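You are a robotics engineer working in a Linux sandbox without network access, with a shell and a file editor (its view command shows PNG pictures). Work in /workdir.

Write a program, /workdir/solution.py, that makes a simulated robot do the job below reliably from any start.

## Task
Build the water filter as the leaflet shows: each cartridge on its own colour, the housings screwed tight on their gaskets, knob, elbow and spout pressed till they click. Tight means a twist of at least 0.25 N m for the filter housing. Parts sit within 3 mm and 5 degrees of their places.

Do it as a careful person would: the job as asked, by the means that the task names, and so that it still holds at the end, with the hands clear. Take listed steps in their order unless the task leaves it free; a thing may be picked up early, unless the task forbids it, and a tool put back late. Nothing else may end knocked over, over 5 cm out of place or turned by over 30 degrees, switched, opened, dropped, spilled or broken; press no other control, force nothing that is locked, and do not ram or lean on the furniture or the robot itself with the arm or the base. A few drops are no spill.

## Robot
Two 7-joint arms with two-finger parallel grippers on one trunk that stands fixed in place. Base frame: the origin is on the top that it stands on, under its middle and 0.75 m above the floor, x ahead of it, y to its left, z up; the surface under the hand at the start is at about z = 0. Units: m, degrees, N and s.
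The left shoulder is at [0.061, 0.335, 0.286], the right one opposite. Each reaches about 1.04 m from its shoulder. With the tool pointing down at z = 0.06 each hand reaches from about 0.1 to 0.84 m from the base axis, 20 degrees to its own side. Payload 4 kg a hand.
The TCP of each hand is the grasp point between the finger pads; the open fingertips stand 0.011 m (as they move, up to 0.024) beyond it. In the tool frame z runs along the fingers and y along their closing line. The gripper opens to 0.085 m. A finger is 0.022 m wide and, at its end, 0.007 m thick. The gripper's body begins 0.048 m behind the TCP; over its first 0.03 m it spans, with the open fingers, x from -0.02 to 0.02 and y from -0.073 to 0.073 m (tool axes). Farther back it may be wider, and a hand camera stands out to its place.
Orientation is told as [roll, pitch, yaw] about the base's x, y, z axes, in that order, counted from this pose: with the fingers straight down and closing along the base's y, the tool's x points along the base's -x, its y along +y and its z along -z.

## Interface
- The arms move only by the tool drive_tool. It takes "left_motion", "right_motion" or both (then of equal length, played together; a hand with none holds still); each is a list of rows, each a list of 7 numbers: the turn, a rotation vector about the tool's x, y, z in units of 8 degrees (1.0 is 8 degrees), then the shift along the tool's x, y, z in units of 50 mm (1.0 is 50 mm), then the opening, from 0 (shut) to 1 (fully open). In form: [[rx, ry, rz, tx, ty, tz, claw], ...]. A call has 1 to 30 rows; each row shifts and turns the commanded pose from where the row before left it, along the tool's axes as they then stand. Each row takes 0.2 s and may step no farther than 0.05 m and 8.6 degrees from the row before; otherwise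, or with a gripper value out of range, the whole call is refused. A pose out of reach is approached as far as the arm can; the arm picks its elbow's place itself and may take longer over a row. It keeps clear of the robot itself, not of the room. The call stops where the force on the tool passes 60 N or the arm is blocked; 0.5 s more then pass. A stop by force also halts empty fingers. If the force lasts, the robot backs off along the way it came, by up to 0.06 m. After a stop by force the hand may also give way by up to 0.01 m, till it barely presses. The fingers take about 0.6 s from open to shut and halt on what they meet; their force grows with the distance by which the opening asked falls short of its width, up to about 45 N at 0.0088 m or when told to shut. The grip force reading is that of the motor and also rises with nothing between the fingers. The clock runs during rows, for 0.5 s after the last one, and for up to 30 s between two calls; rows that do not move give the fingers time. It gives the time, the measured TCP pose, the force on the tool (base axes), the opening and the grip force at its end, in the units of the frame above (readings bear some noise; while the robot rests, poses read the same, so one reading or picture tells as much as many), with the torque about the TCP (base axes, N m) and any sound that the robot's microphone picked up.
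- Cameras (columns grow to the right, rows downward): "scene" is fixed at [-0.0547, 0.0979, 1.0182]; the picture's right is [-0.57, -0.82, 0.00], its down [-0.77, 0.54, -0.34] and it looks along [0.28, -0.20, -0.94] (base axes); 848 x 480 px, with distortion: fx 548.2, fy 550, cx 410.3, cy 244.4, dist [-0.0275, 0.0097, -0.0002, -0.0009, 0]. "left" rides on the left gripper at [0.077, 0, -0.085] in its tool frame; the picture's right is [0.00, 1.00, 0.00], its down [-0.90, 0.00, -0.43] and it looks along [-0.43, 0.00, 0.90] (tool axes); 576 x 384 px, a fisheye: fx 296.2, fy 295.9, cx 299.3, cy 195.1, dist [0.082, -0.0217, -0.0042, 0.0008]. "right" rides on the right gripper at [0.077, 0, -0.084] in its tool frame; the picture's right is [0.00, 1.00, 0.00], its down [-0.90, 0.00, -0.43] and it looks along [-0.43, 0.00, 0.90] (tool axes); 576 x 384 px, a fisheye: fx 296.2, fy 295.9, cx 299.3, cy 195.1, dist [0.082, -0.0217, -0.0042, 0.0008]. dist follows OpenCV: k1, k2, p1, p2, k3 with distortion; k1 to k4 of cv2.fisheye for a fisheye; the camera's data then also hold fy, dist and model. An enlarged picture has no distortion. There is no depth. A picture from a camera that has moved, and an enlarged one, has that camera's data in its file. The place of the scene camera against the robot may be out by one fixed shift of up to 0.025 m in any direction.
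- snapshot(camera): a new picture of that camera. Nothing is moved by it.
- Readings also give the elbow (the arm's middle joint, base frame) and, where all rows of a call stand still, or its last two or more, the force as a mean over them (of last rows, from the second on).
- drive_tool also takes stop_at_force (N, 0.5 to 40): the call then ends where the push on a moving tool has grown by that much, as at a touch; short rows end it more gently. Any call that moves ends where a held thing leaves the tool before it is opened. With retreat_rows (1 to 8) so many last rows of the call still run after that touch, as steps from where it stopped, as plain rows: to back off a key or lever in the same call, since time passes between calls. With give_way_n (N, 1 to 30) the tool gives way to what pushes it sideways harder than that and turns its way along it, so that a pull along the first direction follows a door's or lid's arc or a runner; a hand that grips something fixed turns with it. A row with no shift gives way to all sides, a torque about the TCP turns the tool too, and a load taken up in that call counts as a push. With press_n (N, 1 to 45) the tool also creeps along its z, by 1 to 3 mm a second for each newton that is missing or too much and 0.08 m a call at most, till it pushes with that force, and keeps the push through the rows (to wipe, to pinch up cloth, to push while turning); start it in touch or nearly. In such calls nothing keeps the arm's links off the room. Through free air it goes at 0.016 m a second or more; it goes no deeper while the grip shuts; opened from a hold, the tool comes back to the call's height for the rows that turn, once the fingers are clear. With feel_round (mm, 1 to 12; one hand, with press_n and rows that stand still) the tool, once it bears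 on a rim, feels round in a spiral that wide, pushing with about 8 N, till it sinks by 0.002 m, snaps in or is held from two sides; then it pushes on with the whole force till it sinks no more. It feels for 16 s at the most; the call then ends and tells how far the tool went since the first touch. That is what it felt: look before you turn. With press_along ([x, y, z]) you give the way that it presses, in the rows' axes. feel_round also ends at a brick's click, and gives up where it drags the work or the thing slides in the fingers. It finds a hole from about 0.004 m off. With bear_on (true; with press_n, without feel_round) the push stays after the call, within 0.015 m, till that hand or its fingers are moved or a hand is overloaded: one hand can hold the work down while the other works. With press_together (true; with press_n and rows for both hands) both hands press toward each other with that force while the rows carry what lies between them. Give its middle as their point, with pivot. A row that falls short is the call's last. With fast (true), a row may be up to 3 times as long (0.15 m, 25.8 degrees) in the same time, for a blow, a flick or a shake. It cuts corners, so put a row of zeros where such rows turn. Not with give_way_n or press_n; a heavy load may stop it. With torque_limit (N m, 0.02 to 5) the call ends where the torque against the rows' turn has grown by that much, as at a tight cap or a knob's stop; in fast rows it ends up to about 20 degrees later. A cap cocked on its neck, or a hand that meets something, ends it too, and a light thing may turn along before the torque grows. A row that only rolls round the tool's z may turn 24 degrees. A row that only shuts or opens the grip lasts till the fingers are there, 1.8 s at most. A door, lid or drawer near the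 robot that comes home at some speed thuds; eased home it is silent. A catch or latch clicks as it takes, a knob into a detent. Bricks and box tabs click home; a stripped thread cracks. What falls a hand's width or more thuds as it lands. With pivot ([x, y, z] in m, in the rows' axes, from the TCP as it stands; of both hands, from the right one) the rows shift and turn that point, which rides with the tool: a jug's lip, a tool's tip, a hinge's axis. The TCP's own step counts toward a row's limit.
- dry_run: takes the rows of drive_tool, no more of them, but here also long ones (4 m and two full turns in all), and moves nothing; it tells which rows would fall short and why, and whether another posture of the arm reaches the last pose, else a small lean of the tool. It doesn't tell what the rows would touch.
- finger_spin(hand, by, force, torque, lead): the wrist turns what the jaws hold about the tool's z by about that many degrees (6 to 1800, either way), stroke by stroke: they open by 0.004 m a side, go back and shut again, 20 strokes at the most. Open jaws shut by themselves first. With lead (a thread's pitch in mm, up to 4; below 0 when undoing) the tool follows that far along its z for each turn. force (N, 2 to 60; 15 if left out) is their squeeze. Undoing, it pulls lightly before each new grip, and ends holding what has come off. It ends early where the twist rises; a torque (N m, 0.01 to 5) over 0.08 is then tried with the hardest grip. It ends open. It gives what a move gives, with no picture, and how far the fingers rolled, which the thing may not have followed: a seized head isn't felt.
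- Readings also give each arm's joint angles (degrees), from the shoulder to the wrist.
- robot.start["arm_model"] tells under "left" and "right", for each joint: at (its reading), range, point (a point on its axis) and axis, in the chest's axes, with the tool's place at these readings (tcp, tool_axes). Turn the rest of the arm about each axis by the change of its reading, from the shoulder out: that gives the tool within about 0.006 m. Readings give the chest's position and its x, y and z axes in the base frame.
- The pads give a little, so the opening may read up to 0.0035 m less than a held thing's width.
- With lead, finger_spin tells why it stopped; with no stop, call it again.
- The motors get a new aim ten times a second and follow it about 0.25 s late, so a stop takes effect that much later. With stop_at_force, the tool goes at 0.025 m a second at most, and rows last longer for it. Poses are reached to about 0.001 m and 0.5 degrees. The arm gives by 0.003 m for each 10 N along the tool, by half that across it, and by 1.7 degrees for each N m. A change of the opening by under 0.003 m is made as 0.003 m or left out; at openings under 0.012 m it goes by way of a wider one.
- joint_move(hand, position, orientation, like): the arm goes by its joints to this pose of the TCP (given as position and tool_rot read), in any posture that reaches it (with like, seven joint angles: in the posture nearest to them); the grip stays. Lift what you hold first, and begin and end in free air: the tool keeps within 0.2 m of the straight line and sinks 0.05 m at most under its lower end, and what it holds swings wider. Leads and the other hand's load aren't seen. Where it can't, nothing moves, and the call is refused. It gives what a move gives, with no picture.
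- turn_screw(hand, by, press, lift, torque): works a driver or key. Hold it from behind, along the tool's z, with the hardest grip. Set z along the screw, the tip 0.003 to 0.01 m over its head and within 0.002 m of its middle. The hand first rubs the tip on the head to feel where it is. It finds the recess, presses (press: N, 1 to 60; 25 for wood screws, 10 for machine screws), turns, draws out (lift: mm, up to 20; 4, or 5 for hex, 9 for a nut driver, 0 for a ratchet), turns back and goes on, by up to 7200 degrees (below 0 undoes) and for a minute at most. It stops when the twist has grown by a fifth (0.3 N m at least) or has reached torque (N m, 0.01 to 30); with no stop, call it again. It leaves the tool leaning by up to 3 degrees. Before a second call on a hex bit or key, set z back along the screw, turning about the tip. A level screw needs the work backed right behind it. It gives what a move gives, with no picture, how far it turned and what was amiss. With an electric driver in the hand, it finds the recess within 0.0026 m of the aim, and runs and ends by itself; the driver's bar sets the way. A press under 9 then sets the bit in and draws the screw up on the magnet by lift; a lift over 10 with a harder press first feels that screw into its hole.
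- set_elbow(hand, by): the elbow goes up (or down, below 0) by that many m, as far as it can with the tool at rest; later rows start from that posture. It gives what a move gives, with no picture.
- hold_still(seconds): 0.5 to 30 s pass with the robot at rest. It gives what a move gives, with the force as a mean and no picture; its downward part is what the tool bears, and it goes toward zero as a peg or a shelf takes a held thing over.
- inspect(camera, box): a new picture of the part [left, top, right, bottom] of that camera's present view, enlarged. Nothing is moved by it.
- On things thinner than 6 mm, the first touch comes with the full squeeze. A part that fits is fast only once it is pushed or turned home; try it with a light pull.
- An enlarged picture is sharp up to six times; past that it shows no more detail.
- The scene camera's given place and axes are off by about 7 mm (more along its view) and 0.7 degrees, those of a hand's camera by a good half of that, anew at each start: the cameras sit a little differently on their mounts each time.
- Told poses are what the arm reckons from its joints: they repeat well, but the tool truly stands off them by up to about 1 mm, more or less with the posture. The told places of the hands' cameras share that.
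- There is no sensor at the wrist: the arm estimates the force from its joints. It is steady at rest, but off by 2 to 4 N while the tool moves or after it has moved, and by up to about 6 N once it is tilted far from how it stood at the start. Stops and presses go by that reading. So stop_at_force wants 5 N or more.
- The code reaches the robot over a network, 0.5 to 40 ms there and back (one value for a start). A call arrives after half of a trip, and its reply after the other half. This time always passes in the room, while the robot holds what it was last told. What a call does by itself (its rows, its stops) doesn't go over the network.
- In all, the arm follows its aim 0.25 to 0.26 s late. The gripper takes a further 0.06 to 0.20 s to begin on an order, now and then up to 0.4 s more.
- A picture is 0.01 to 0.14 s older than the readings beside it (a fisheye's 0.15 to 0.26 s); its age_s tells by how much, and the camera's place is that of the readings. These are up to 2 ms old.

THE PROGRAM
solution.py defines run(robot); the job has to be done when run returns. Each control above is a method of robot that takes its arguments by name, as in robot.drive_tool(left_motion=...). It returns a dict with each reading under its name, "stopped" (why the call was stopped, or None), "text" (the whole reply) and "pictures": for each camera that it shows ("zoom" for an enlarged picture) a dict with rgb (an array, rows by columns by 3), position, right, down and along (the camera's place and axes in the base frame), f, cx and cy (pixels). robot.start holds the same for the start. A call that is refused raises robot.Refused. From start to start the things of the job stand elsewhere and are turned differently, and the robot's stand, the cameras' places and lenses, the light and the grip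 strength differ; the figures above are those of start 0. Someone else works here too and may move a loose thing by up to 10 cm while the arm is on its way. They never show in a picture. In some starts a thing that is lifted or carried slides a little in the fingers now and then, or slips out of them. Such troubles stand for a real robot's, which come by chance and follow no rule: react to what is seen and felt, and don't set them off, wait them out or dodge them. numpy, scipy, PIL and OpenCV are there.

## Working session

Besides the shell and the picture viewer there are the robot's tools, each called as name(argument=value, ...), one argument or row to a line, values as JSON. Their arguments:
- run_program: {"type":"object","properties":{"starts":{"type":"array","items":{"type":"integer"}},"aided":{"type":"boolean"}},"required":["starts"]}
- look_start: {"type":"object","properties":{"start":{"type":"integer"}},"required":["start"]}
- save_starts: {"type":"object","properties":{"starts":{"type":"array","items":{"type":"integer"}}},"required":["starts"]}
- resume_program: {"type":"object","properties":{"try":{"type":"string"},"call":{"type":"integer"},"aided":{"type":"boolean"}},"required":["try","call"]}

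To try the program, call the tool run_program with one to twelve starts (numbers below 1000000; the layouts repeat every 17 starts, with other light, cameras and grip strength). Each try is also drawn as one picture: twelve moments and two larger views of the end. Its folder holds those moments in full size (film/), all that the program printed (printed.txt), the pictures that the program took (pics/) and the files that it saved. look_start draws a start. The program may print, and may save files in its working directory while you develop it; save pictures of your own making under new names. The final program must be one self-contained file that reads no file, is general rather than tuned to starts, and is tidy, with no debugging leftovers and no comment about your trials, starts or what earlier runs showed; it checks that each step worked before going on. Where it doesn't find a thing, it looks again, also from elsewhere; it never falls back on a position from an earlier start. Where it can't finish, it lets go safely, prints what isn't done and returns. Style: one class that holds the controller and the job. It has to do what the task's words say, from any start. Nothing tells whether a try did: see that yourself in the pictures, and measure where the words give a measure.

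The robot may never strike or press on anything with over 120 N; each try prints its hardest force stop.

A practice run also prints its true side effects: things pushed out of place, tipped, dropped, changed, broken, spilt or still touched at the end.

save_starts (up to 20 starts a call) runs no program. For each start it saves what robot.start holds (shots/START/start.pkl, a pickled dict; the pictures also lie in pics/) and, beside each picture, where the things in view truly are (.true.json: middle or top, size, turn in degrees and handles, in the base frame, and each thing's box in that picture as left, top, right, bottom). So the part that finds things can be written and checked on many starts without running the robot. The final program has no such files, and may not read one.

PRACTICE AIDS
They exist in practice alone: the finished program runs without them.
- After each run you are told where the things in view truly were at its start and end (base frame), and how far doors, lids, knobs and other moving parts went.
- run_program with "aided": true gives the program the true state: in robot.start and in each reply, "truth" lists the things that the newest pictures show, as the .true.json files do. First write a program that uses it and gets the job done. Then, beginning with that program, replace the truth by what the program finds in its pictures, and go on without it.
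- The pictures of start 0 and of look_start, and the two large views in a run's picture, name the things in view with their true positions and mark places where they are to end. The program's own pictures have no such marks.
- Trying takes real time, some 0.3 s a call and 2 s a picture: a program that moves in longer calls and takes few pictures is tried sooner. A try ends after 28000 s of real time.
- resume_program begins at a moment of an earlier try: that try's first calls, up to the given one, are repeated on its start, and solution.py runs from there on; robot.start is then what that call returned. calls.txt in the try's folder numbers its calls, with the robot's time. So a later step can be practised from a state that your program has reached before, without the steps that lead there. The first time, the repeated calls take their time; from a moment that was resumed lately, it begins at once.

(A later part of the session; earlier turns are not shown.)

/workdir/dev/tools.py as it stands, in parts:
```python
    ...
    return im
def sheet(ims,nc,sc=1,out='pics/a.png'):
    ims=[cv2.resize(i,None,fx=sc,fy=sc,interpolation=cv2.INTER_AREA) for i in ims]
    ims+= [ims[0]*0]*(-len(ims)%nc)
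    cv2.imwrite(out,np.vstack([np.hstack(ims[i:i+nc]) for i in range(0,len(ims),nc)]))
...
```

run_program(
  starts=[121,122,123,124,125,126,127,128,129,130,131,132],
  aided=false,
)

```text
start 121: the program ran to its end; ended at 1252 s after 592 calls; force stops 0; side effects: none; picture: runs/044_start121/film.png
truly, at the start (base frame, m): water filter base middle [0.29, -0.193, 0.028], turned -99.0 degrees; housing gasket middle [0.297, 0.021, 0.014], turned 0.0 degrees; sediment cartridge middle [0.197, 0.105, 0.047], turned 0.0 degrees; housing gasket middle [0.297, 0.105, 0.014], turned 0.0 degrees; carbon cartridge middle [0.197, 0.189, 0.047], turned 0.0 degrees; housing gasket middle [0.297, 0.189, 0.014], turned 0.0 degrees; mineral cartridge middle [0.197, 0.021, 0.047], turned 0.0 degrees; filter housing middle [0.203, -0.419, 0.054], turned 180.0 degrees; filter housing middle [0.094, -0.554, 0.028], turned -148.0 degrees; filter housing middle [0.227, -0.595, 0.032], turned -142.0 degrees; swivel spout middle [0.305, -0.586, 0.073], turned -180.0 degrees; inlet elbow middle [0.305, -0.489, 0.023], turned 180.0 degrees; tap knob middle [0.305, -0.415, 0.015], turned 180.0 degrees; water filter leaflet middle [0.527, -0.113, 0.133], turned -100.0 degrees; filter housing tray middle [0.255, -0.505, 0.011], turned 180.0 degrees; spray bottle trigger middle [0.45, -0.848, 0.097], turned to -0.0 degrees (shut 0.0, open 20.0)
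truly, at the end (base frame, m): water filter base middle [0.286, -0.191, 0.028], turned -99.0 degrees; housing gasket middle [0.258, -0.187, 0.031], turned 23.0 degrees; sediment cartridge middle [0.272, -0.1, 0.073], turned -9.0 degrees; housing gasket middle [0.244, -0.272, 0.031], turned -109.0 degrees; carbon cartridge middle [0.258, -0.186, 0.073], turned 10.0 degrees; housing gasket middle [0.273, -0.1, 0.032], turned 32.0 degrees; mineral cartridge middle [0.245, -0.274, 0.073], turned 21.0 degrees; filter housing middle [0.259, -0.187, 0.083], turned -96.0 degrees; filter housing middle [0.272, -0.1, 0.083], turned 111.0 degrees; filter housing middle [0.245, -0.273, 0.083], turned -61.0 degrees; swivel spout middle [0.333, -0.31, 0.1], turned -100.0 degrees; inlet elbow middle [0.353, -0.09, 0.049], turned -99.0 degrees; tap knob middle [0.321, -0.241, 0.053], turned -57.0 degrees
truly, parts that move: spray bottle trigger turns from 0 (shut) to 20 (open) degrees: -0 at the start, -0 to -0 on the way, -0 at the end
housing: the housing doesn't show on its seat

start 122: the program ran to its end; ended at 1912 s after 1037 calls; force stops 0; side effects: none; picture: runs/044_start122/film.png
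truly, at the start (base frame, m): water filter base middle [0.369, -0.139, 0.028], turned -36.0 degrees; housing gasket middle [0.347, 0.071, 0.014], turned 0.0 degrees; sediment cartridge middle [0.247, 0.155, 0.047], turned 0.0 degrees; housing gasket middle [0.347, 0.155, 0.014], turned 0.0 degrees; carbon cartridge middle [0.247, 0.239, 0.047], turned 0.0 degrees; housing gasket middle [0.347, 0.239, 0.014], turned 0.0 degrees; mineral cartridge middle [0.247, 0.071, 0.047], turned 0.0 degrees; filter housing middle [0.253, -0.369, 0.054], turned 180.0 degrees; filter housing middle [0.161, -0.473, 0.028], turned 92.0 degrees; filter housing middle [0.253, -0.541, 0.054], turned 180.0 degrees; swivel spout middle [0.355, -0.536, 0.073], turned -180.0 degrees; inlet elbow middle [0.355, -0.439, 0.023], turned 180.0 degrees; tap knob middle [0.355, -0.365, 0.015], turned 180.0 degrees; water filter leaflet middle [0.632, -0.132, 0.133], turned -90.0 degrees; spray bottle trigger middle [0.5, -0.799, 0.097], turned to -0.0 degrees (shut 0.0, open 20.0); filter housing tray middle [0.305, -0.455, 0.011], turned 180.0 degrees
truly, at the end (base frame, m): water filter base middle [0.369, -0.139, 0.028], turned -36.0 degrees; housing gasket middle [0.342, 0.084, 0.01], turned 75.0 degrees; sediment cartridge middle [0.243, 0.142, 0.047], turned 0.0 degrees; housing gasket middle [0.423, -0.215, 0.032], turned -35.0 degrees; carbon cartridge middle [0.242, 0.225, 0.047], turned 1.0 degrees; housing gasket middle [0.325, 0.218, 0.01], turned 38.0 degrees; mineral cartridge middle [0.243, 0.056, 0.047], turned 0.0 degrees; filter housing middle [0.257, -0.367, 0.054], turned -180.0 degrees; filter housing middle [0.161, -0.473, 0.028], turned 92.0 degrees; filter housing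 middle [0.258, -0.539, 0.054], turned -180.0 degrees; swivel spout middle [0.17, -0.258, 0.008], turned -90.0 degrees; inlet elbow middle [0.31, -0.034, 0.049], turned -37.0 degrees; tap knob middle [0.429, -0.132, 0.053], turned 104.0 degrees
truly, parts that move: spray bottle trigger turns from 0 (shut) to 20 (open) degrees: -0 at the start, -0 to -0 on the way, -0 at the end
elbow: the right hand falls short
elbow: the elbow can't be put there as it is held
elbow: the elbow can't be put there as it is held
elbow: the elbow isn't where it was
gasket: it slipped out of the fingers
gasket: it slipped out of the fingers
gasket: the gasket doesn't show in the hand
gasket: the gasket doesn't show in the hand
gasket: the gasket doesn't show in the hand
gasket: the gasket doesn't show in the hand
gasket: the gasket doesn't show in the hand
gasket: the gasket doesn't show in the hand
gasket: the fingers missed it
gasket: the gasket doesn't show in the hand
gasket: the gasket doesn't show in the hand
gasket: the gasket doesn't show in the hand
gasket: it slipped out of the fingers
gasket: the gasket doesn't show in the hand
gasket: the gasket doesn't show in the hand
gasket: the gasket doesn't show in the hand
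gasket: the fingers missed it
gasket: the gasket doesn't show in the hand
gasket: the gasket doesn't show in the hand
gasket: the gasket doesn't show in the hand
gasket: the fingers missed it
gasket: the fingers missed it
gasket: the right hand falls short
gasket: the gasket doesn't show in the hand
Stopped, as the gasket couldn't be fitted. Not done: gasket, gasket, cartridge, cartridge, cartridge, housing, housing, housing, spout

start 123: the program ran to its end; ended at 1193 s after 556 calls; force stops 0; side effects: none; picture: runs/044_start123/film.png
truly, at the start (base frame, m): water filter base middle [0.338, -0.201, 0.028], turned 49.0 degrees; housing gasket middle [0.347, 0.021, 0.014], turned 0.0 degrees; sediment cartridge middle [0.247, 0.105, 0.047], turned 0.0 degrees; housing gasket middle [0.347, 0.105, 0.014], turned 0.0 degrees; carbon cartridge middle [0.247, 0.189, 0.047], turned 0.0 degrees; housing gasket middle [0.347, 0.189, 0.014], turned 0.0 degrees; mineral cartridge middle [0.247, 0.021, 0.047], turned 0.0 degrees; filter housing middle [0.253, -0.419, 0.054], turned 180.0 degrees; filter housing middle [0.16, -0.517, 0.028], turned -106.0 degrees; filter housing middle [0.286, -0.6, 0.032], turned -70.0 degrees; swivel spout middle [0.355, -0.586, 0.073], turned -180.0 degrees; inlet elbow middle [0.355, -0.489, 0.023], turned 180.0 degrees; tap knob middle [0.355, -0.415, 0.015], turned 180.0 degrees; filter housing tray middle [0.305, -0.505, 0.011], turned 180.0 degrees; water filter leaflet middle [0.614, -0.178, 0.133], turned -86.0 degrees; spray bottle trigger middle [0.5, -0.849, 0.097], turned to -0.0 degrees (shut 0.0, open 20.0)
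truly, at the end (base frame, m): water filter base middle [0.337, -0.199, 0.028], turned 49.0 degrees; housing gasket middle [0.416, -0.153, 0.031], turned 90.0 degrees; sediment cartridge middle [0.299, -0.284, 0.073], turned -68.0 degrees; housing gasket middle [0.298, -0.284, 0.032], turned -92.0 degrees; carbon cartridge middle [0.357, -0.218, 0.073], turned -67.0 degrees; housing gasket middle [0.358, -0.218, 0.031], turned -18.0 degrees; mineral cartridge middle [0.416, -0.152, 0.073], turned -46.0 degrees; filter housing middle [0.358, -0.218, 0.083], turned -151.0 degrees; filter housing middle [0.3, -0.284, 0.083], turned -58.0 degrees; filter housing middle [0.416, -0.152, 0.083], turned 122.0 degrees; swivel spout middle [0.36, -0.074, 0.1], turned 49.0 degrees; inlet elbow middle [0.226, -0.248, 0.049], turned 49.0 degrees; tap knob middle [0.334, -0.138, 0.053], turned 103.0 degrees
truly, parts that move: spray bottle trigger turns from 0 (shut) to 20 (open) degrees: -0 at the start, -0 to -0 on the way, -0 at the end

start 124: the program ran to its end; ended at 1248 s after 618 calls; force stops 0; side effects: none; picture: runs/044_start124/film.png
truly, at the start (base frame, m): water filter base middle [0.357, -0.124, 0.028], turned 24.0 degrees; housing gasket middle [0.347, 0.071, 0.014], turned 0.0 degrees; sediment cartridge middle [0.247, 0.155, 0.047], turned 0.0 degrees; housing gasket middle [0.347, 0.155, 0.014], turned 0.0 degrees; carbon cartridge middle [0.247, 0.239, 0.047], turned 0.0 degrees; housing gasket middle [0.347, 0.239, 0.014], turned 0.0 degrees; mineral cartridge middle [0.247, 0.071, 0.047], turned 0.0 degrees; filter housing middle [0.253, -0.365, 0.054], turned -176.0 degrees; filter housing middle [0.259, -0.451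, 0.054], turned -176.0 degrees; filter housing middle [0.173, -0.589, 0.028], turned 129.0 degrees; swivel spout middle [0.366, -0.525, 0.073], turned -176.0 degrees; inlet elbow middle [0.359, -0.428, 0.023], turned -176.0 degrees; tap knob middle [0.354, -0.354, 0.015], turned -176.0 degrees; water filter leaflet middle [0.636, -0.131, 0.133], turned -90.0 degrees; filter housing tray middle [0.311, -0.448, 0.011], turned -176.0 degrees; spray bottle trigger middle [0.5, -0.799, 0.097], turned to -0.0 degrees (shut 0.0, open 20.0)
truly, at the end (base frame, m): water filter base middle [0.356, -0.121, 0.028], turned 25.0 degrees; housing gasket middle [0.446, -0.11, 0.031], turned 46.0 degrees; sediment cartridge middle [0.288, -0.184, 0.073], turned 0.0 degrees; housing gasket middle [0.286, -0.184, 0.032], turned -19.0 degrees; carbon cartridge middle [0.367, -0.147, 0.073], turned -40.0 degrees; housing gasket middle [0.367, -0.148, 0.031], turned -43.0 degrees; mineral cartridge middle [0.447, -0.11, 0.073], turned -61.0 degrees; filter housing middle [0.288, -0.184, 0.083], turned -156.0 degrees; filter housing middle [0.367, -0.147, 0.083], turned -108.0 degrees; filter housing middle [0.447, -0.11, 0.083], turned 95.0 degrees; swivel spout middle [0.428, -0.016, 0.1], turned 24.0 degrees; inlet elbow middle [0.234, -0.122, 0.049], turned 25.0 degrees; tap knob middle [0.378, -0.065, 0.053], turned -61.0 degrees
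truly, parts that move: spray bottle trigger turns from 0 (shut) to 20 (open) degrees: -0 at the start, -0 to -0 on the way, -0 at the end

start 125: the program ran to its end; ended at 1406 s after 678 calls; force stops 0; side effects: none; picture: runs/044_start125/film.png
truly, at the start (base frame, m): water filter base middle [0.355, -0.184, 0.028], turned -90.0 degrees; housing gasket middle [0.284, 0.023, 0.014], turned -4.0 degrees; sediment cartridge middle [0.19, 0.114, 0.047], turned -4.0 degrees; housing gasket middle [0.29, 0.107, 0.014], turned -4.0 degrees; carbon cartridge middle [0.196, 0.198, 0.047], turned -4.0 degrees; housing gasket middle [0.296, 0.191, 0.014], turned -4.0 degrees; mineral cartridge middle [0.185, 0.03, 0.047], turned -4.0 degrees; filter housing middle [0.203, -0.419, 0.054], turned 180.0 degrees; filter housing middle [0.068, -0.448, 0.028], turned 165.0 degrees; filter housing middle [0.247, -0.55, 0.032], turned 132.0 degrees; swivel spout middle [0.305, -0.586, 0.073], turned -180.0 degrees; inlet elbow middle [0.305, -0.489, 0.023], turned -180.0 degrees; tap knob middle [0.305, -0.415, 0.015], turned 180.0 degrees; spray bottle trigger middle [0.45, -0.848, 0.097], turned to -0.0 degrees (shut 0.0, open 20.0); water filter leaflet middle [0.559, -0.231, 0.133], turned -95.0 degrees; filter housing tray middle [0.255, -0.505, 0.011], turned 180.0 degrees
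truly, at the end (base frame, m): water filter base middle [0.351, -0.183, 0.028], turned -89.0 degrees; housing gasket middle [0.325, -0.271, 0.032], turned 11.0 degrees; sediment cartridge middle [0.322, -0.095, 0.073], turned -8.0 degrees; housing gasket middle [0.322, -0.184, 0.031], turned -26.0 degrees; carbon cartridge middle [0.323, -0.183, 0.073], turned -44.0 degrees; housing gasket middle [0.322, -0.096, 0.031], turned 19.0 degrees; mineral cartridge middle [0.324, -0.272, 0.073], turned -3.0 degrees; filter housing middle [0.323, -0.183, 0.083], turned -86.0 degrees; filter housing middle [0.321, -0.095, 0.083], turned -8.0 degrees; filter housing middle [0.325, -0.271, 0.083], turned -63.0 degrees; swivel spout middle [0.418, -0.292, 0.1], turned -90.0 degrees; inlet elbow middle [0.399, -0.072, 0.049], turned -89.0 degrees; tap knob middle [0.394, -0.226, 0.053], turned -123.0 degrees
truly, parts that move: spray bottle trigger turns from 0 (shut) to 20 (open) degrees: -0 at the start, -0 to -0 on the way, -0 at the end
housing: the housing isn't where it was

start 126: the program ran to its end; ended at 1271 s after 626 calls; force stops 0; side effects: none; picture: runs/044_start126/film.png
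truly, at the start (base frame, m): water filter base middle [0.384, -0.154, 0.028], turned -91.0 degrees; housing gasket middle [0.335, 0.071, 0.014], turned -1.0 degrees; sediment cartridge middle [0.236, 0.157, 0.047], turned -1.0 degrees; housing gasket middle [0.336, 0.155, 0.014], turned -1.0 degrees; carbon cartridge middle [0.237, 0.241, 0.047], turned -1.0 degrees; housing gasket middle [0.337, 0.239, 0.014], turned -1.0 degrees; mineral cartridge middle [0.235, 0.073, 0.047], turned -1.0 degrees; filter housing middle [0.256, -0.364, 0.054], turned 179.0 degrees; filter housing middle [0.255, -0.45, 0.054], turned 179.0 degrees; filter housing middle [0.286, -0.522, 0.032], turned -76.0 degrees; swivel spout middle [0.356, -0.533, 0.073], turned 179.0 degrees; inlet elbow middle [0.357, -0.435, 0.023], turned 179.0 degrees; tap knob middle [0.358, -0.362, 0.015], turned 179.0 degrees; water filter leaflet middle [0.609, -0.178, 0.133], turned -90.0 degrees; filter housing tray middle [0.307, -0.451, 0.011], turned 179.0 degrees; spray bottle trigger middle [0.5, -0.798, 0.097], turned to -0.0 degrees (shut 0.0, open 20.0)
truly, at the end (base frame, m): water filter base middle [0.377, -0.153, 0.028], turned -91.0 degrees; housing gasket middle [0.348, -0.153, 0.031], turned 45.0 degrees; sediment cartridge middle [0.351, -0.065, 0.073], turned -2.0 degrees; housing gasket middle [0.348, -0.242, 0.031], turned -10.0 degrees; carbon cartridge middle [0.349, -0.152, 0.073], turned -28.0 degrees; housing gasket middle [0.35, -0.066, 0.031], turned -47.0 degrees; mineral cartridge middle [0.347, -0.241, 0.073], turned -12.0 degrees; filter housing middle [0.351, -0.065, 0.083], turned -92.0 degrees; filter housing middle [0.349, -0.153, 0.083], turned -64.0 degrees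; filter housing middle [0.348, -0.241, 0.083], turned -20.0 degrees; swivel spout middle [0.44, -0.265, 0.1], turned -92.0 degrees; inlet elbow middle [0.43, -0.044, 0.049], turned -91.0 degrees; tap knob middle [0.418, -0.198, 0.053], turned -81.0 degrees
truly, parts that move: spray bottle trigger turns from 0 (shut) to 20 (open) degrees: -0 at the start, -0 to -0 on the way, -0 at the end
housing: the housing isn't where it was

start 127: the program ran to its end; ended at 1465 s after 717 calls; force stops 0; side effects: none; picture: runs/044_start127/film.png
truly, at the start (base frame, m): water filter base middle [0.309, -0.192, 0.028], turned -93.0 degrees; housing gasket middle [0.294, 0.02, 0.014], turned 3.0 degrees; sediment cartridge middle [0.19, 0.099, 0.047], turned 3.0 degrees; housing gasket middle [0.29, 0.104, 0.014], turned 3.0 degrees; carbon cartridge middle [0.185, 0.183, 0.047], turned 3.0 degrees; housing gasket middle [0.285, 0.188, 0.014], turned 3.0 degrees; mineral cartridge middle [0.194, 0.015, 0.047], turned 3.0 degrees; filter housing middle [0.203, -0.414, 0.054], turned -179.0 degrees; filter housing middle [0.014, -0.427, 0.028], turned -25.0 degrees; filter housing middle [0.089, -0.644, 0.028], turned 95.0 degrees; swivel spout middle [0.307, -0.581, 0.073], turned -179.0 degrees; inlet elbow middle [0.306, -0.483, 0.023], turned -179.0 degrees; tap knob middle [0.305, -0.409, 0.015], turned -179.0 degrees; water filter leaflet middle [0.519, -0.128, 0.133], turned -91.0 degrees; filter housing tray middle [0.256, -0.5, 0.011], turned -179.0 degrees; filter cartridge tray middle [0.248, 0.102, 0.006], turned 3.0 degrees
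truly, at the end (base frame, m): water filter base middle [0.305, -0.191, 0.028], turned -91.0 degrees; housing gasket middle [0.276, -0.278, 0.032], turned -23.0 degrees; sediment cartridge middle [0.278, -0.103, 0.073], turned -32.0 degrees; housing gasket middle [0.277, -0.191, 0.031], turned -54.0 degrees; carbon cartridge middle [0.277, -0.191, 0.073], turned 22.0 degrees; housing gasket middle [0.28, -0.103, 0.031], turned 39.0 degrees; mineral cartridge middle [0.276, -0.279, 0.073], turned 17.0 degrees; filter housing middle [0.277, -0.191, 0.083], turned -91.0 degrees; filter housing middle [0.276, -0.279, 0.083], turned 58.0 degrees; filter housing middle [0.279, -0.103, 0.083], turned 99.0 degrees; swivel spout middle [0.368, -0.298, 0.1], turned -82.0 degrees; inlet elbow middle [0.357, -0.082, 0.049], turned -91.0 degrees; tap knob middle [0.346, -0.236, 0.053], turned -60.0 degrees
truly, parts that move: spray bottle trigger turns from 0 (shut) to 20 (open) degrees: -0 at the start, -0 to -0 on the way, -0 at the end
housing: the housing isn't where it was
housing: the housing isn't where it was
housing: the housing isn't where it was
The spout is fast, but seems to point 5 degrees aside.

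start 128: the program ran to its end; ended at 1128 s after 533 calls; force stops 0; side effects: none; picture: runs/044_start128/film.png
truly, at the start (base frame, m): water filter base middle [0.302, -0.112, 0.028], turned 148.0 degrees; housing gasket middle [0.297, 0.121, 0.014], turned 0.0 degrees; sediment cartridge middle [0.197, 0.205, 0.047], turned 0.0 degrees; housing gasket middle [0.297, 0.205, 0.014], turned 0.0 degrees; carbon cartridge middle [0.197, 0.289, 0.047], turned 0.0 degrees; housing gasket middle [0.297, 0.289, 0.014], turned 0.0 degrees; mineral cartridge middle [0.197, 0.121, 0.047], turned 0.0 degrees; filter housing middle [0.203, -0.319, 0.054], turned 180.0 degrees; filter housing middle [0.186, -0.408, 0.032], turned -97.0 degrees; filter housing middle [0.203, -0.491, 0.054], turned 180.0 degrees; swivel spout middle [0.305, -0.486, 0.073], turned -180.0 degrees; inlet elbow middle [0.305, -0.389, 0.023], turned 180.0 degrees; tap knob middle [0.305, -0.315, 0.015], turned 180.0 degrees; water filter leaflet middle [0.583, -0.084, 0.133], turned -91.0 degrees; spray bottle trigger middle [0.45, -0.749, 0.097], turned to -0.0 degrees (shut 0.0, open 20.0); filter housing tray middle [0.255, -0.405, 0.011], turned 180.0 degrees
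truly, at the end (base frame, m): water filter base middle [0.3, -0.113, 0.028], turned 150.0 degrees; housing gasket middle [0.313, -0.09, 0.031], turned -83.0 degrees; sediment cartridge middle [0.389, -0.133, 0.073], turned -45.0 degrees; housing gasket middle [0.39, -0.133, 0.031], turned -23.0 degrees; carbon cartridge middle [0.314, -0.089, 0.073], turned -126.0 degrees; housing gasket middle [0.239, -0.045, 0.032], turned 76.0 degrees; mineral cartridge middle [0.238, -0.045, 0.073], turned -50.0 degrees; filter housing middle [0.39, -0.133, 0.083], turned 142.0 degrees; filter housing middle [0.238, -0.045, 0.083], turned -44.0 degrees; filter housing middle [0.314, -0.089, 0.083], turned -139.0 degrees; swivel spout middle [0.172, -0.114, 0.1], turned 149.0 degrees; inlet elbow middle [0.369, -0.212, 0.049], turned 150.0 degrees; tap knob middle [0.24, -0.127, 0.053], turned -150.0 degrees
truly, parts that move: spray bottle trigger turns from 0 (shut) to 20 (open) degrees: -0 at the start, -0 to -0 on the way, -0 at the end

start 129: the program ran to its end; ended at 1188 s after 580 calls; force stops 0; side effects: none; picture: runs/044_start129/film.png
truly, at the start (base frame, m): water filter base middle [0.381, -0.163, 0.028], turned -94.0 degrees; housing gasket middle [0.347, 0.071, 0.014], turned 0.0 degrees; sediment cartridge middle [0.247, 0.155, 0.047], turned 0.0 degrees; housing gasket middle [0.347, 0.155, 0.014], turned 0.0 degrees; carbon cartridge middle [0.247, 0.239, 0.047], turned 0.0 degrees; housing gasket middle [0.347, 0.239, 0.014], turned 0.0 degrees; mineral cartridge middle [0.247, 0.071, 0.047], turned 0.0 degrees; filter housing middle [0.253, -0.369, 0.054], turned 180.0 degrees; filter housing middle [0.247,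 -0.478, 0.032], turned -73.0 degrees; filter housing middle [0.168, -0.605, 0.028], turned -85.0 degrees; swivel spout middle [0.355, -0.536, 0.073], turned -180.0 degrees; inlet elbow middle [0.355, -0.439, 0.023], turned 180.0 degrees; tap knob middle [0.355, -0.365, 0.015], turned 180.0 degrees; water filter leaflet middle [0.615, -0.141, 0.133], turned -94.0 degrees; spray bottle trigger middle [0.5, -0.798, 0.097], turned to -0.0 degrees (shut 0.0, open 20.0); filter housing tray middle [0.305, -0.455, 0.011], turned 180.0 degrees
truly, at the end (base frame, m): water filter base middle [0.373, -0.161, 0.028], turned -94.0 degrees; housing gasket middle [0.339, -0.248, 0.031], turned 28.0 degrees; sediment cartridge middle [0.35, -0.072, 0.073], turned -19.0 degrees; housing gasket middle [0.352, -0.072, 0.031], turned 8.0 degrees; carbon cartridge middle [0.346, -0.16, 0.073], turned -33.0 degrees; housing gasket middle [0.344, -0.16, 0.032], turned -93.0 degrees; mineral cartridge middle [0.339, -0.247, 0.073], turned -33.0 degrees; filter housing middle [0.345, -0.159, 0.083], turned -87.0 degrees; filter housing middle [0.351, -0.072, 0.083], turned 111.0 degrees; filter housing middle [0.34, -0.247, 0.083], turned -78.0 degrees; swivel spout middle [0.431, -0.275, 0.1], turned -94.0 degrees; inlet elbow middle [0.43, -0.055, 0.049], turned -94.0 degrees; tap knob middle [0.412, -0.208, 0.053], turned -144.0 degrees
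truly, parts that move: spray bottle trigger turns from 0 (shut) to 20 (open) degrees: -0 at the start, -0 to -0 on the way, -0 at the end
gasket: it slipped out of the fingers

start 130: the program ran to its end; ended at 1411 s after 671 calls; force stops 0; side effects: none; picture: runs/044_start130/film.png
truly, at the start (base frame, m): water filter base middle [0.298, -0.188, 0.028], turned 25.0 degrees; housing gasket middle [0.296, 0.035, 0.014], turned 5.0 degrees; sediment cartridge middle [0.188, 0.11, 0.047], turned 5.0 degrees; housing gasket middle [0.288, 0.119, 0.014], turned 5.0 degrees; carbon cartridge middle [0.18, 0.193, 0.047], turned 5.0 degrees; housing gasket middle [0.28, 0.203, 0.014], turned 5.0 degrees; mineral cartridge middle [0.196, 0.026, 0.047], turned 5.0 degrees; filter housing middle [0.203, -0.419, 0.054], turned 180.0 degrees; filter housing middle [0.101, -0.543, 0.028], turned -36.0 degrees; filter housing middle [0.217, -0.54, 0.032], turned -54.0 degrees; swivel spout middle [0.305, -0.586, 0.073], turned -180.0 degrees; inlet elbow middle [0.305, -0.489, 0.023], turned 180.0 degrees; tap knob middle [0.305, -0.415, 0.015], turned 180.0 degrees; water filter leaflet middle [0.577, -0.237, 0.133], turned -88.0 degrees; filter housing tray middle [0.255, -0.505, 0.011], turned 180.0 degrees; spray bottle trigger middle [0.45, -0.849, 0.097], turned to -0.0 degrees (shut 0.0, open 20.0)
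truly, at the end (base frame, m): water filter base middle [0.296, -0.185, 0.028], turned 26.0 degrees; housing gasket middle [0.229, -0.248, 0.031], turned -37.0 degrees; sediment cartridge middle [0.23, -0.249, 0.073], turned 47.0 degrees; housing gasket middle [0.307, -0.21, 0.031], turned -83.0 degrees; carbon cartridge middle [0.309, -0.21, 0.073], turned -41.0 degrees; housing gasket middle [0.388, -0.172, 0.031], turned 27.0 degrees; mineral cartridge middle [0.388, -0.171, 0.073], turned -53.0 degrees; filter housing middle [0.308, -0.21, 0.083], turned -91.0 degrees; filter housing middle [0.23, -0.249, 0.083], turned -60.0 degrees; filter housing middle [0.387, -0.171, 0.083], turned 159.0 degrees; swivel spout middle [0.366, -0.078, 0.1], turned 26.0 degrees; inlet elbow middle [0.175, -0.189, 0.049], turned 28.0 degrees; tap knob middle [0.317, -0.128, 0.053], turned -50.0 degrees
truly, parts that move: spray bottle trigger turns from 0 (shut) to 20 (open) degrees: -0 at the start, -0 to -0 on the way, -0 at the end
housing: the housing isn't where it was
housing: the right hand met something

start 131: the program ran to its end; ended at 1481 s after 711 calls; force stops 0; side effects: none; picture: runs/044_start131/film.png
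truly, at the start (base frame, m): water filter base middle [0.356, -0.203, 0.028], turned 10.0 degrees; housing gasket middle [0.34, 0.093, 0.014], turned 1.0 degrees; sediment cartridge middle [0.238, 0.174, 0.047], turned 1.0 degrees; housing gasket middle [0.338, 0.177, 0.014], turned 1.0 degrees; carbon cartridge middle [0.236, 0.258, 0.047], turned 1.0 degrees; housing gasket middle [0.336, 0.261, 0.014], turned 1.0 degrees; mineral cartridge middle [0.24, 0.09, 0.047], turned 1.0 degrees; filter housing middle [0.253, -0.369, 0.054], turned 180.0 degrees; filter housing middle [0.15, -0.476, 0.028], turned 62.0 degrees; filter housing middle [0.314, -0.502, 0.032], turned 16.0 degrees; swivel spout middle [0.355, -0.536, 0.073], turned -180.0 degrees; inlet elbow middle [0.355, -0.439, 0.023], turned 180.0 degrees; tap knob middle [0.355, -0.365, 0.015], turned 180.0 degrees; filter housing tray middle [0.305, -0.455, 0.011], turned 180.0 degrees; spray bottle trigger middle [0.5, -0.799, 0.097], turned to -0.0 degrees (shut 0.0, open 20.0); water filter leaflet middle [0.633, -0.178, 0.133], turned -89.0 degrees
truly, at the end (base frame, m): water filter base middle [0.356, -0.201, 0.028], turned 10.0 degrees; housing gasket middle [0.36, -0.229, 0.031], turned 53.0 degrees; sediment cartridge middle [0.274, -0.243, 0.073], turned -130.0 degrees; housing gasket middle [0.273, -0.242, 0.031], turned -163.0 degrees; carbon cartridge middle [0.36, -0.228, 0.073], turned -44.0 degrees; housing gasket middle [0.448, -0.214, 0.031], turned 0.0 degrees; mineral cartridge middle [0.447, -0.213, 0.073], turned -70.0 degrees; filter housing middle [0.36, -0.228, 0.083], turned 158.0 degrees; filter housing middle [0.447, -0.214, 0.083], turned -82.0 degrees; filter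 housing middle [0.274, -0.243, 0.083], turned 83.0 degrees; swivel spout middle [0.454, -0.118, 0.1], turned 9.0 degrees; inlet elbow middle [0.239, -0.17, 0.049], turned 10.0 degrees; tap knob middle [0.392, -0.152, 0.053], turned -92.0 degrees
truly, parts that move: spray bottle trigger turns from 0 (shut) to 20 (open) degrees: -0 at the start, -0 to -0 on the way, -0 at the end
knob: the knob isn't where it was
housing: the housing can't be put there as it is held
housing: the housing can't be put there as it is held
housing: the housing can't be put there as it is held
housing: the housing can't be put there as it is held
housing: the housing can't be put there as it is held
housing: the housing can't be put there as it is held

start 132: the program ran to its end; ended at 1146 s after 564 calls; force stops 0; side effects: none; picture: runs/044_start132/film.png
truly, at the start (base frame, m): water filter base middle [0.411, -0.137, 0.028], turned -84.0 degrees; housing gasket middle [0.347, 0.071, 0.014], turned 0.0 degrees; sediment cartridge middle [0.247, 0.155, 0.047], turned 0.0 degrees; housing gasket middle [0.347, 0.155, 0.014], turned 0.0 degrees; carbon cartridge middle [0.247, 0.239, 0.047], turned 0.0 degrees; housing gasket middle [0.347, 0.239, 0.014], turned 0.0 degrees; mineral cartridge middle [0.247, 0.071, 0.047], turned 0.0 degrees; filter housing middle [0.253, -0.369, 0.054], turned 180.0 degrees; filter housing middle [0.253, -0.455, 0.054], turned 180.0 degrees; filter housing middle [0.237, -0.612, 0.028], turned -3.0 degrees; swivel spout middle [0.355, -0.536, 0.073], turned -180.0 degrees; inlet elbow middle [0.355, -0.439, 0.023], turned 180.0 degrees; tap knob middle [0.355, -0.365, 0.015], turned 180.0 degrees; spray bottle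 trigger middle [0.5, -0.798, 0.097], turned to -0.0 degrees (shut 0.0, open 20.0); filter cartridge tray middle [0.305, 0.155, 0.006], turned 0.0 degrees; water filter leaflet middle [0.621, -0.168, 0.133], turned -91.0 degrees
truly, at the end (base frame, m): water filter base middle [0.4, -0.138, 0.028], turned -83.0 degrees; housing gasket middle [0.361, -0.054, 0.032], turned 53.0 degrees; sediment cartridge middle [0.363, -0.053, 0.073], turned -33.0 degrees; housing gasket middle [0.383, -0.23, 0.031], turned -16.0 degrees; carbon cartridge middle [0.372, -0.141, 0.073], turned -34.0 degrees; housing gasket middle [0.371, -0.141, 0.031], turned -83.0 degrees; mineral cartridge middle [0.382, -0.229, 0.073], turned -13.0 degrees; filter housing middle [0.362, -0.053, 0.083], turned -105.0 degrees; filter housing middle [0.372, -0.141, 0.083], turned -46.0 degrees; filter housing middle [0.382, -0.228, 0.083], turned -100.0 degrees; swivel spout middle [0.477, -0.24, 0.1], turned -84.0 degrees; inlet elbow middle [0.438, -0.023, 0.049], turned -83.0 degrees; tap knob middle [0.447, -0.176, 0.053], turned -138.0 degrees
truly, parts that move: spray bottle trigger turns from 0 (shut) to 20 (open) degrees: -0 at the start, -0 to -0 on the way, -0 at the end
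```

```bash
cd /workdir; cat runs/044_start122/printed.txt | head -40; wc -l runs/044_start122/calls.txt; sed -n 1,5p runs/044_start122/calls.txt | cut -c1-300; ls runs/044_start122/pics | wc -l; ls runs/044_start122/pics | head -8
```

```text
elbow: the right hand falls short
elbow: the elbow can't be put there as it is held
elbow: the elbow can't be put there as it is held
elbow: the elbow isn't where it was
gasket: it slipped out of the fingers
gasket: it slipped out of the fingers
gasket: the gasket doesn't show in the hand
gasket: the gasket doesn't show in the hand
gasket: the gasket doesn't show in the hand
gasket: the gasket doesn't show in the hand
gasket: the gasket doesn't show in the hand
gasket: the gasket doesn't show in the hand
gasket: the fingers missed it
gasket: the gasket doesn't show in the hand
gasket: the gasket doesn't show in the hand
gasket: the gasket doesn't show in the hand
gasket: it slipped out of the fingers
gasket: the gasket doesn't show in the hand
gasket: the gasket doesn't show in the hand
gasket: the gasket doesn't show in the hand
gasket: the fingers missed it
gasket: the gasket doesn't show in the hand
gasket: the gasket doesn't show in the hand
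gasket: the gasket doesn't show in the hand
gasket: the fingers missed it
gasket: the fingers missed it
gasket: the right hand falls short
gasket: the gasket doesn't show in the hand
Stopped, as the gasket couldn't be fitted. Not done: gasket, gasket, cartridge, cartridge, cartridge, housing, housing, housing, spout
1037 runs/044_start122/calls.txt
1 4.4 s joint_move
2 8.7 s joint_move
3 9.7 s hold_still
4 9.7 s inspect
5 10.8 s hold_still
400
000_left.json
000_left.png
000_right.json
000_right.png
000_scene.json
000_scene.png
005_zoom.json
005_zoom.png
```

View /workdir/runs/044_start122/film.png

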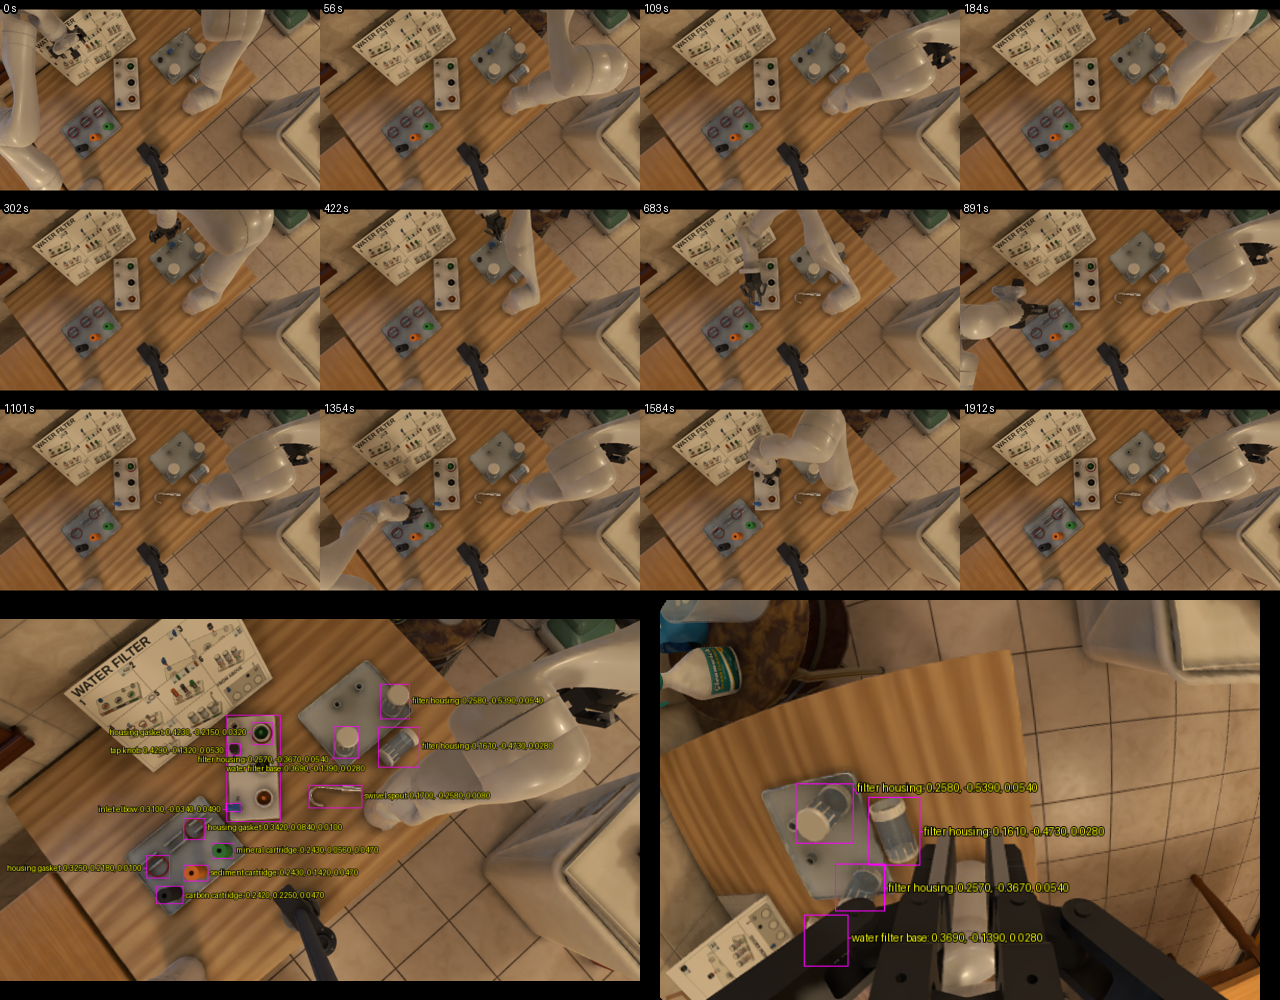

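```bash
cd /workdir; ls runs/044_start122/pics | grep png | tr '\n' ' ' | sed 's/_zoom.png//g'; echo; cat runs/044_start122/pics/005_zoom.json | head -c 900; echo; awk '$2>640 && $2<1010' runs/044_start122/calls.txt | awk '{printf "%s:%s:%s ", $1,int($2),substr($4,1,5)}'
```

```text
000_left.png 000_right.png 000_scene.png 005 007 013 017 023 027 029 034 038 044 048 052 057 065 070 076 081 086 090 096 1002 1005 1008 1012 1015 1022 1025 1039 103 1042 1045 1048 1055 1059 1070 1075 1081 1090 1095 112 116 123 137 143 147 153 159 163 166 170 173 176 180 183 187 190 193 197 200 204 208 215 224 230 243 249 252 266 271 275 278 281 284 298 303 307 310 313 316 322 328 339 344 362 369 373 383 386 398 405 409 417 422 432 438 444 452 458 467 471 474 477 482 486 496 500 503 506 511 517 528 536 543 550 557 563 570 573 576 579 584 587 599 606 613 620 628 633 640 643 646 649 657 662 675 678 681 684 689 692 705 712 719 726 734 739 746 749 752 755 758 761 764 767 772 779 790 797 804 811 819 824 831 834 837 840 843 846 851 855 868 871 874 877 880 883 886 889 892 895 902 906 920 926 932 937 943 948 957 961 964 967 974 979 993 996 999 
{"position": [0.4638, -0.0559, 0.3885], "right": [0.0002, 1.0, 0.0003], "down": [0.9032, -0.0003, 0.4292], "along": [0.4292, 0.0002, -0.9032], "f": 929.5, "cx": 747.7, "cy": -30.3, "age_s": 0.226}
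275:645:joint 276:647:drive 277:648:drive 278:649:hold_ 279:649:inspe 280:651:drive 281:651:drive 282:652:drive 283:654:drive 284:655:hold_ 285:655:inspe 286:656:drive 287:657:drive 288:658:drive 289:659:drive 290:661:drive 291:663:drive 292:667:joint 293:672:joint 294:673:drive 295:674:hold_ 296:674:inspe 297:676:drive 298:676:drive 299:678:drive 300:679:hold_ 301:679:inspe 302:683:drive 303:689:drive 304:690:drive 305:691:drive 306:692:drive 307:693:drive 308:693:drive 309:694:drive 310:695:drive 311:696:drive 312:697:drive 313:698:drive 314:699:drive 315:700:drive 316:701:drive 317:702:hold_ 318:702:inspe 319:704:drive 320:707:joint 321:709:joint 322:711:drive 323:712:drive 324:713:hold_ 325:713:inspe 326:714:drive 327:716:drive 328:717:hold_ 329:717:inspe 330:718:drive 331:720:drive 332:722:drive 333:723:drive 334:724:drive 335:728:joint 336:729:drive 337:730:hold_ 338:730:inspe 339:733:drive 340:734:hold_ 341:734:inspe 342:740:drive 343:741:drive 344:742:drive 345:743:drive 346:744:drive 347:745:drive 348:746:drive 349:746:drive 350:748:drive 351:749:drive 352:750:hold_ 353:750:inspe 354:752:drive 355:754:joint 356:755:drive 357:757:drive 358:758:hold_ 359:758:inspe 360:759:drive 361:761:drive 362:762:hold_ 363:762:inspe 364:764:drive 365:765:drive 366:767:drive 367:768:drive 368:771:joint 369:771:drive 370:772:hold_ 371:772:inspe 372:775:drive 373:776:drive 374:777:drive 375:778:hold_ 376:778:inspe 377:781:drive 378:781:drive 379:782:drive 380:783:drive 381:784:drive 382:785:drive 383:786:drive 384:787:drive 385:788:hold_ 386:788:inspe 387:791:drive 388:792:joint 389:793:drive 390:794:drive 391:795:hold_ 392:795:inspe 393:797:drive 394:802:drive 395:803:drive 396:804:hold_ 397:805:inspe 398:807:drive 399:810:joint 400:814:joint 401:818:joint 402:819:drive 403:821:drive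 404:822:hold_ 405:822:inspe 406:823:drive 407:824:drive 408:825:drive 409:826:drive 410:827:hold_ 411:827:inspe 412:829:drive 413:831:drive 414:833:drive 415:834:drive 416:835:drive 417:839:joint 418:840:drive 419:841:hold_ 420:841:inspe 421:845:joint 422:846:hold_ 423:846:inspe 424:852:joint 425:853:hold_ 426:853:inspe 427:855:joint 428:856:hold_ 429:856:inspe 430:864:joint 431:866:drive 432:868:drive 433:869:hold_ 434:869:inspe 435:870:drive 436:871:drive 437:872:hold_ 438:872:inspe 439:874:drive 440:876:drive 441:877:drive 442:878:drive 443:880:drive 444:880:drive 445:885:joint 446:887:drive 447:888:hold_ 448:888:inspe 449:891:joint 450:892:hold_ 451:892:inspe 452:898:joint 453:899:hold_ 454:899:inspe 455:901:joint 456:902:hold_ 457:902:inspe 458:907:joint 459:908:drive 460:910:drive 461:911:hold_ 462:911:inspe 463:912:drive 464:913:drive 465:914:drive 466:915:drive 467:916:hold_ 468:916:inspe 469:918:drive 470:919:drive 471:919:drive 472:921:drive 473:922:drive 474:924:drive 475:925:drive 476:928:joint 477:929:drive 478:930:hold_ 479:930:inspe 480:932:drive 481:934:joint 482:936:joint 483:940:joint 484:943:joint 485:944:hold_ 486:944:inspe 487:948:joint 488:952:joint 489:954:joint 490:957:joint 491:957:drive 492:958:hold_ 493:958:inspe 494:960:drive 495:963:joint 496:965:joint 497:968:joint 498:971:joint 499:972:hold_ 500:973:inspe 501:977:joint 502:981:joint 503:983:joint 504:986:joint 505:986:drive 506:987:hold_ 507:987:inspe 508:989:drive 509:992:joint 510:993:drive 511:994:hold_ 512:994:inspe 513:1001:drive 514:1003:drive 515:1004:drive 516:1007:joint 517:1009:drive 
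```

```bash
cd /workdir; ls runs/044_start127/pics | grep png | tail -22 | tr '\n' ' '; echo; tail -75 runs/044_start127/calls.txt | awk '{printf "%s:%s:%s ", $1,int($2),substr($4,1,5)}'; grep -n "GASKET = " -A8 src/c_parts.py; grep -n "SPOUT = " -A12 src/c_parts.py; grep -n "def grasps" -A22 src/*.py
```

```text
631_zoom.png 634_zoom.png 637_zoom.png 642_zoom.png 646_zoom.png 655_zoom.png 663_zoom.png 669_zoom.png 675_zoom.png 686_zoom.png 692_zoom.png 698_zoom.png 703_zoom.png 708_zoom.png 734_zoom.png 739_zoom.png 743_zoom.png 749_zoom.png 754_zoom.png 757_zoom.png 760_zoom.png 774_zoom.png 
643:1259:inspe 644:1261:drive 645:1266:joint 646:1267:drive 647:1268:hold_ 648:1268:inspe 649:1269:drive 650:1270:drive 651:1272:drive 652:1273:hold_ 653:1273:inspe 654:1274:drive 655:1282:finge 656:1287:drive 657:1295:finge 658:1300:drive 659:1308:finge 660:1312:drive 661:1320:finge 662:1325:drive 663:1333:finge 664:1338:drive 665:1346:finge 666:1350:drive 667:1358:finge 668:1363:drive 669:1371:finge 670:1376:drive 671:1384:finge 672:1388:drive 673:1400:finge 674:1401:drive 675:1402:drive 676:1403:hold_ 677:1403:inspe 678:1405:drive 679:1409:joint 680:1410:drive 681:1411:hold_ 682:1411:inspe 683:1415:joint 684:1417:drive 685:1418:hold_ 686:1418:inspe 687:1419:drive 688:1420:drive 689:1423:drive 690:1425:drive 691:1426:hold_ 692:1426:inspe 693:1427:drive 694:1428:drive 695:1430:drive 696:1431:hold_ 697:1431:inspe 698:1435:joint 699:1436:hold_ 700:1436:inspe 701:1439:drive 702:1440:hold_ 703:1440:inspe 704:1442:drive 705:1449:drive 706:1450:drive 707:1451:drive 708:1451:drive 709:1452:drive 710:1453:drive 711:1454:drive 712:1456:drive 713:1457:drive 714:1459:drive 715:1460:hold_ 716:1460:inspe 717:1464:joint 175:GASKET = part(
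176-    "gasket", np.vstack([ring(0.0015 + up * 0.0013, 0.0264 + out * 0.0019, up, out, 36, 0.0002)
177-                         for up in (1, -1) for out in (1, -1)]),
178-    count=3, rests=[shift(z=0.008), UPRIGHT], propped=True, sure=0.3, play=(0.002, 5, 5),
179-    contrasts=[contrast(RED, 0.25, [ring(0.002, r, 0, 0, 8) for r in (0.0264, 0.035)])],
180-    pieces=[rod(0.0285, 0, 0.003)], room=0.0065, squeeze=0.0035,
181-    styles=[Record(width=0.0065, poses=turn(Z, ROUND) @ shift(y=0.0252, z=0.0246) @ DOWN, drawback=0)])
182-CARTRIDGE = part(
183-    "cartridge", np.vstack([ring(0.085, 0.0181), ring(0.085, 0.0066, out=0, count=12), ring(0.077, 0.0181, up=0),
199:SPOUT = part(
200-    "spout", spout_wires(), stem=[tube((0, 0, 0.002), (0, 0, 0.012), 0.0065, 4), ring(0.0008, 0.0065, -1, count=20)],
201-    rests=[turn(X, -3), *(shift(z=0.011) @ turn(Y, 92.4 * side) @ turn(Z, -3.3 * side) for side in (1, -1))],
202-    round=False, step=0.005, sure=0.28, contrasts=[edged(gooseneck_wires()[::2])],
203-    pieces=[rod(0.0095, 0, 0.05), rod(0.0045, 0.05, 0.11), lattice((-0.0045, -0.0045, 0.1), (0.0045, 0.0545, 0.14))],
204-    styles=[*grasps(0.009, [0.072], np.arange(-48, 49, 3), ACROSS, offset=0.004),
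205-            *grasps(0.009, [0.056, 0.07], SLANTS[abs(SLANTS) > 35], ALONG, dip=0.0055)],
206-    crown=lattice((0, 0.01, 0.095), (0, 0.055, 0.14)), propped=True, play=(0.0005, 0.3, 0.3), standoff=0.035,
207-    mouth=0.049, snaps=True, peak=0.025)
208-PARTS = (HOUSING, GASKET, CARTRIDGE, KNOB, ELBOW, SPOUT)
209-HOLDERS = {name: part("holder", np.vstack([ring(height, radius), ring(height, bore, out=0), ring(0, radius, up=-1)]),
210-                      pieces=[rod(radius, 0, height)], rests=[UPRIGHT], play=(0.0005, 0.3, 0.3))
211-           for name, height, radius, bore in (("elbow", 0.0138, 0.0096, 0.0062), ("spout", 0.0168, 0.011, 0.0072))}
src/c_parts.py:43:def grasps(width, lows, pitches, spins, offset=0.0, dip=None, drawback=0):
src/c_parts.py-44-    """Styles of grasp, each a row of tool poses in a part's frame. The pads end at the height low.
src/c_parts.py-45-
src/c_parts.py-46-    A round part may be put down in another spin than it was taken in; for others each spin is a style of its own.
src/c_parts.py-47-    A dip makes them grasps for a fallen part: the pads then reach only so far past its axis.
src/c_parts.py-48-    """
src/c_parts.py-49-    styles = []
src/c_parts.py-50-    for low, pitch, row in product(lows, pitches, [spins] if spins is ROUND else spins[:, None]):
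src/c_parts.py-51-        sin, cos = abs(np.sin(np.radians(pitch))), np.cos(np.radians(pitch))
src/c_parts.py-52-        back = np.sign(pitch) * (0.008 * sin + 0.011 * abs(cos) - dip) if dip else 0
src/c_parts.py-53-        poses = (shift(y=offset, z=low + 0.008 * cos + 0.011 * sin) @ turn(Z, row) @ shift(x=back) @ turn(Y, pitch)
src/c_parts.py-54-                 @ DOWN @ shift(z=0.008 - fingertip(width)))
src/c_parts.py-55-        styles.append(Record(width=width, poses=poses, drawback=drawback + 0.5 * bool(dip)))
src/c_parts.py-56-    return styles
src/c_parts.py-57-
src/c_parts.py-58-
src/c_parts.py-59-def finger_wires():
src/c_parts.py-60-    """The edges of the fully open finger pads that a hand's own camera sees."""
src/c_parts.py-61-    lines = [((0.011, 0.049, -0.025), (0.011, 0.049, 0.006)), ((0.011, 0.0439, -0.025), (0.011, 0.0439, 0.006)),
src/c_parts.py-62-             ((-0.011, 0.0425, -0.02), (-0.011, 0.0425, 0.006)), ((-0.006, 0.0425, 0.0111), (0.006, 0.0425, 0.0111)),
src/c_parts.py-63-             ((0.011, 0.0444, -0.0264), (0.011, 0.0485, -0.0264)), ((0.0098, 0.044, 0.00926), (0.0098, 0.048, 0.00926))]
src/c_parts.py-64-    pad = np.vstack([edge(a, b, X, X, 12) for a, b in lines])
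src/c_parts.py-65-    return [placed(np.diag([1, -1, 1, 1]), pad), pad]
```

```bash
cd /workdir; cat > dev/mont.py <<'E'
import sys,cv2,numpy as np
run,nc,*ns=sys.argv[1:]; nc=int(nc); S=1600//nc
ims=[]
for n in ns:
    im=cv2.imread(f'runs/{run}/pics/{int(n):03d}_zoom.png'); h,w=im.shape[:2]; im=cv2.resize(im,(S,S*h//w),interpolation=cv2.INTER_AREA)
    im=np.uint8(255*(im/255)**0.7); c=np.zeros((S,S,3),np.uint8); c[:im.shape[0]]=im[:S]; cv2.putText(c,n,(5,22),0,.8,(0,255,255),2); ims.append(c)
while len(ims)%nc: ims.append(ims[0]*0)
cv2.imwrite(sys.argv[0] and 'pics/a.png',np.vstack([np.hstack(ims[i:i+nc]) for i in range(0,len(ims),nc)]))
E
python3 dev/mont.py 044_start122 5 398 405 409 417 422 432 438 444 452 458 467 471 474 477 482 486 496 500 503 506 511 517 528 536 543; cp pics/a.png pics/b.png; python3 dev/mont.py 044_start127 4 734 739 743 749 754 757 760 774
```

```text
(no output)
```

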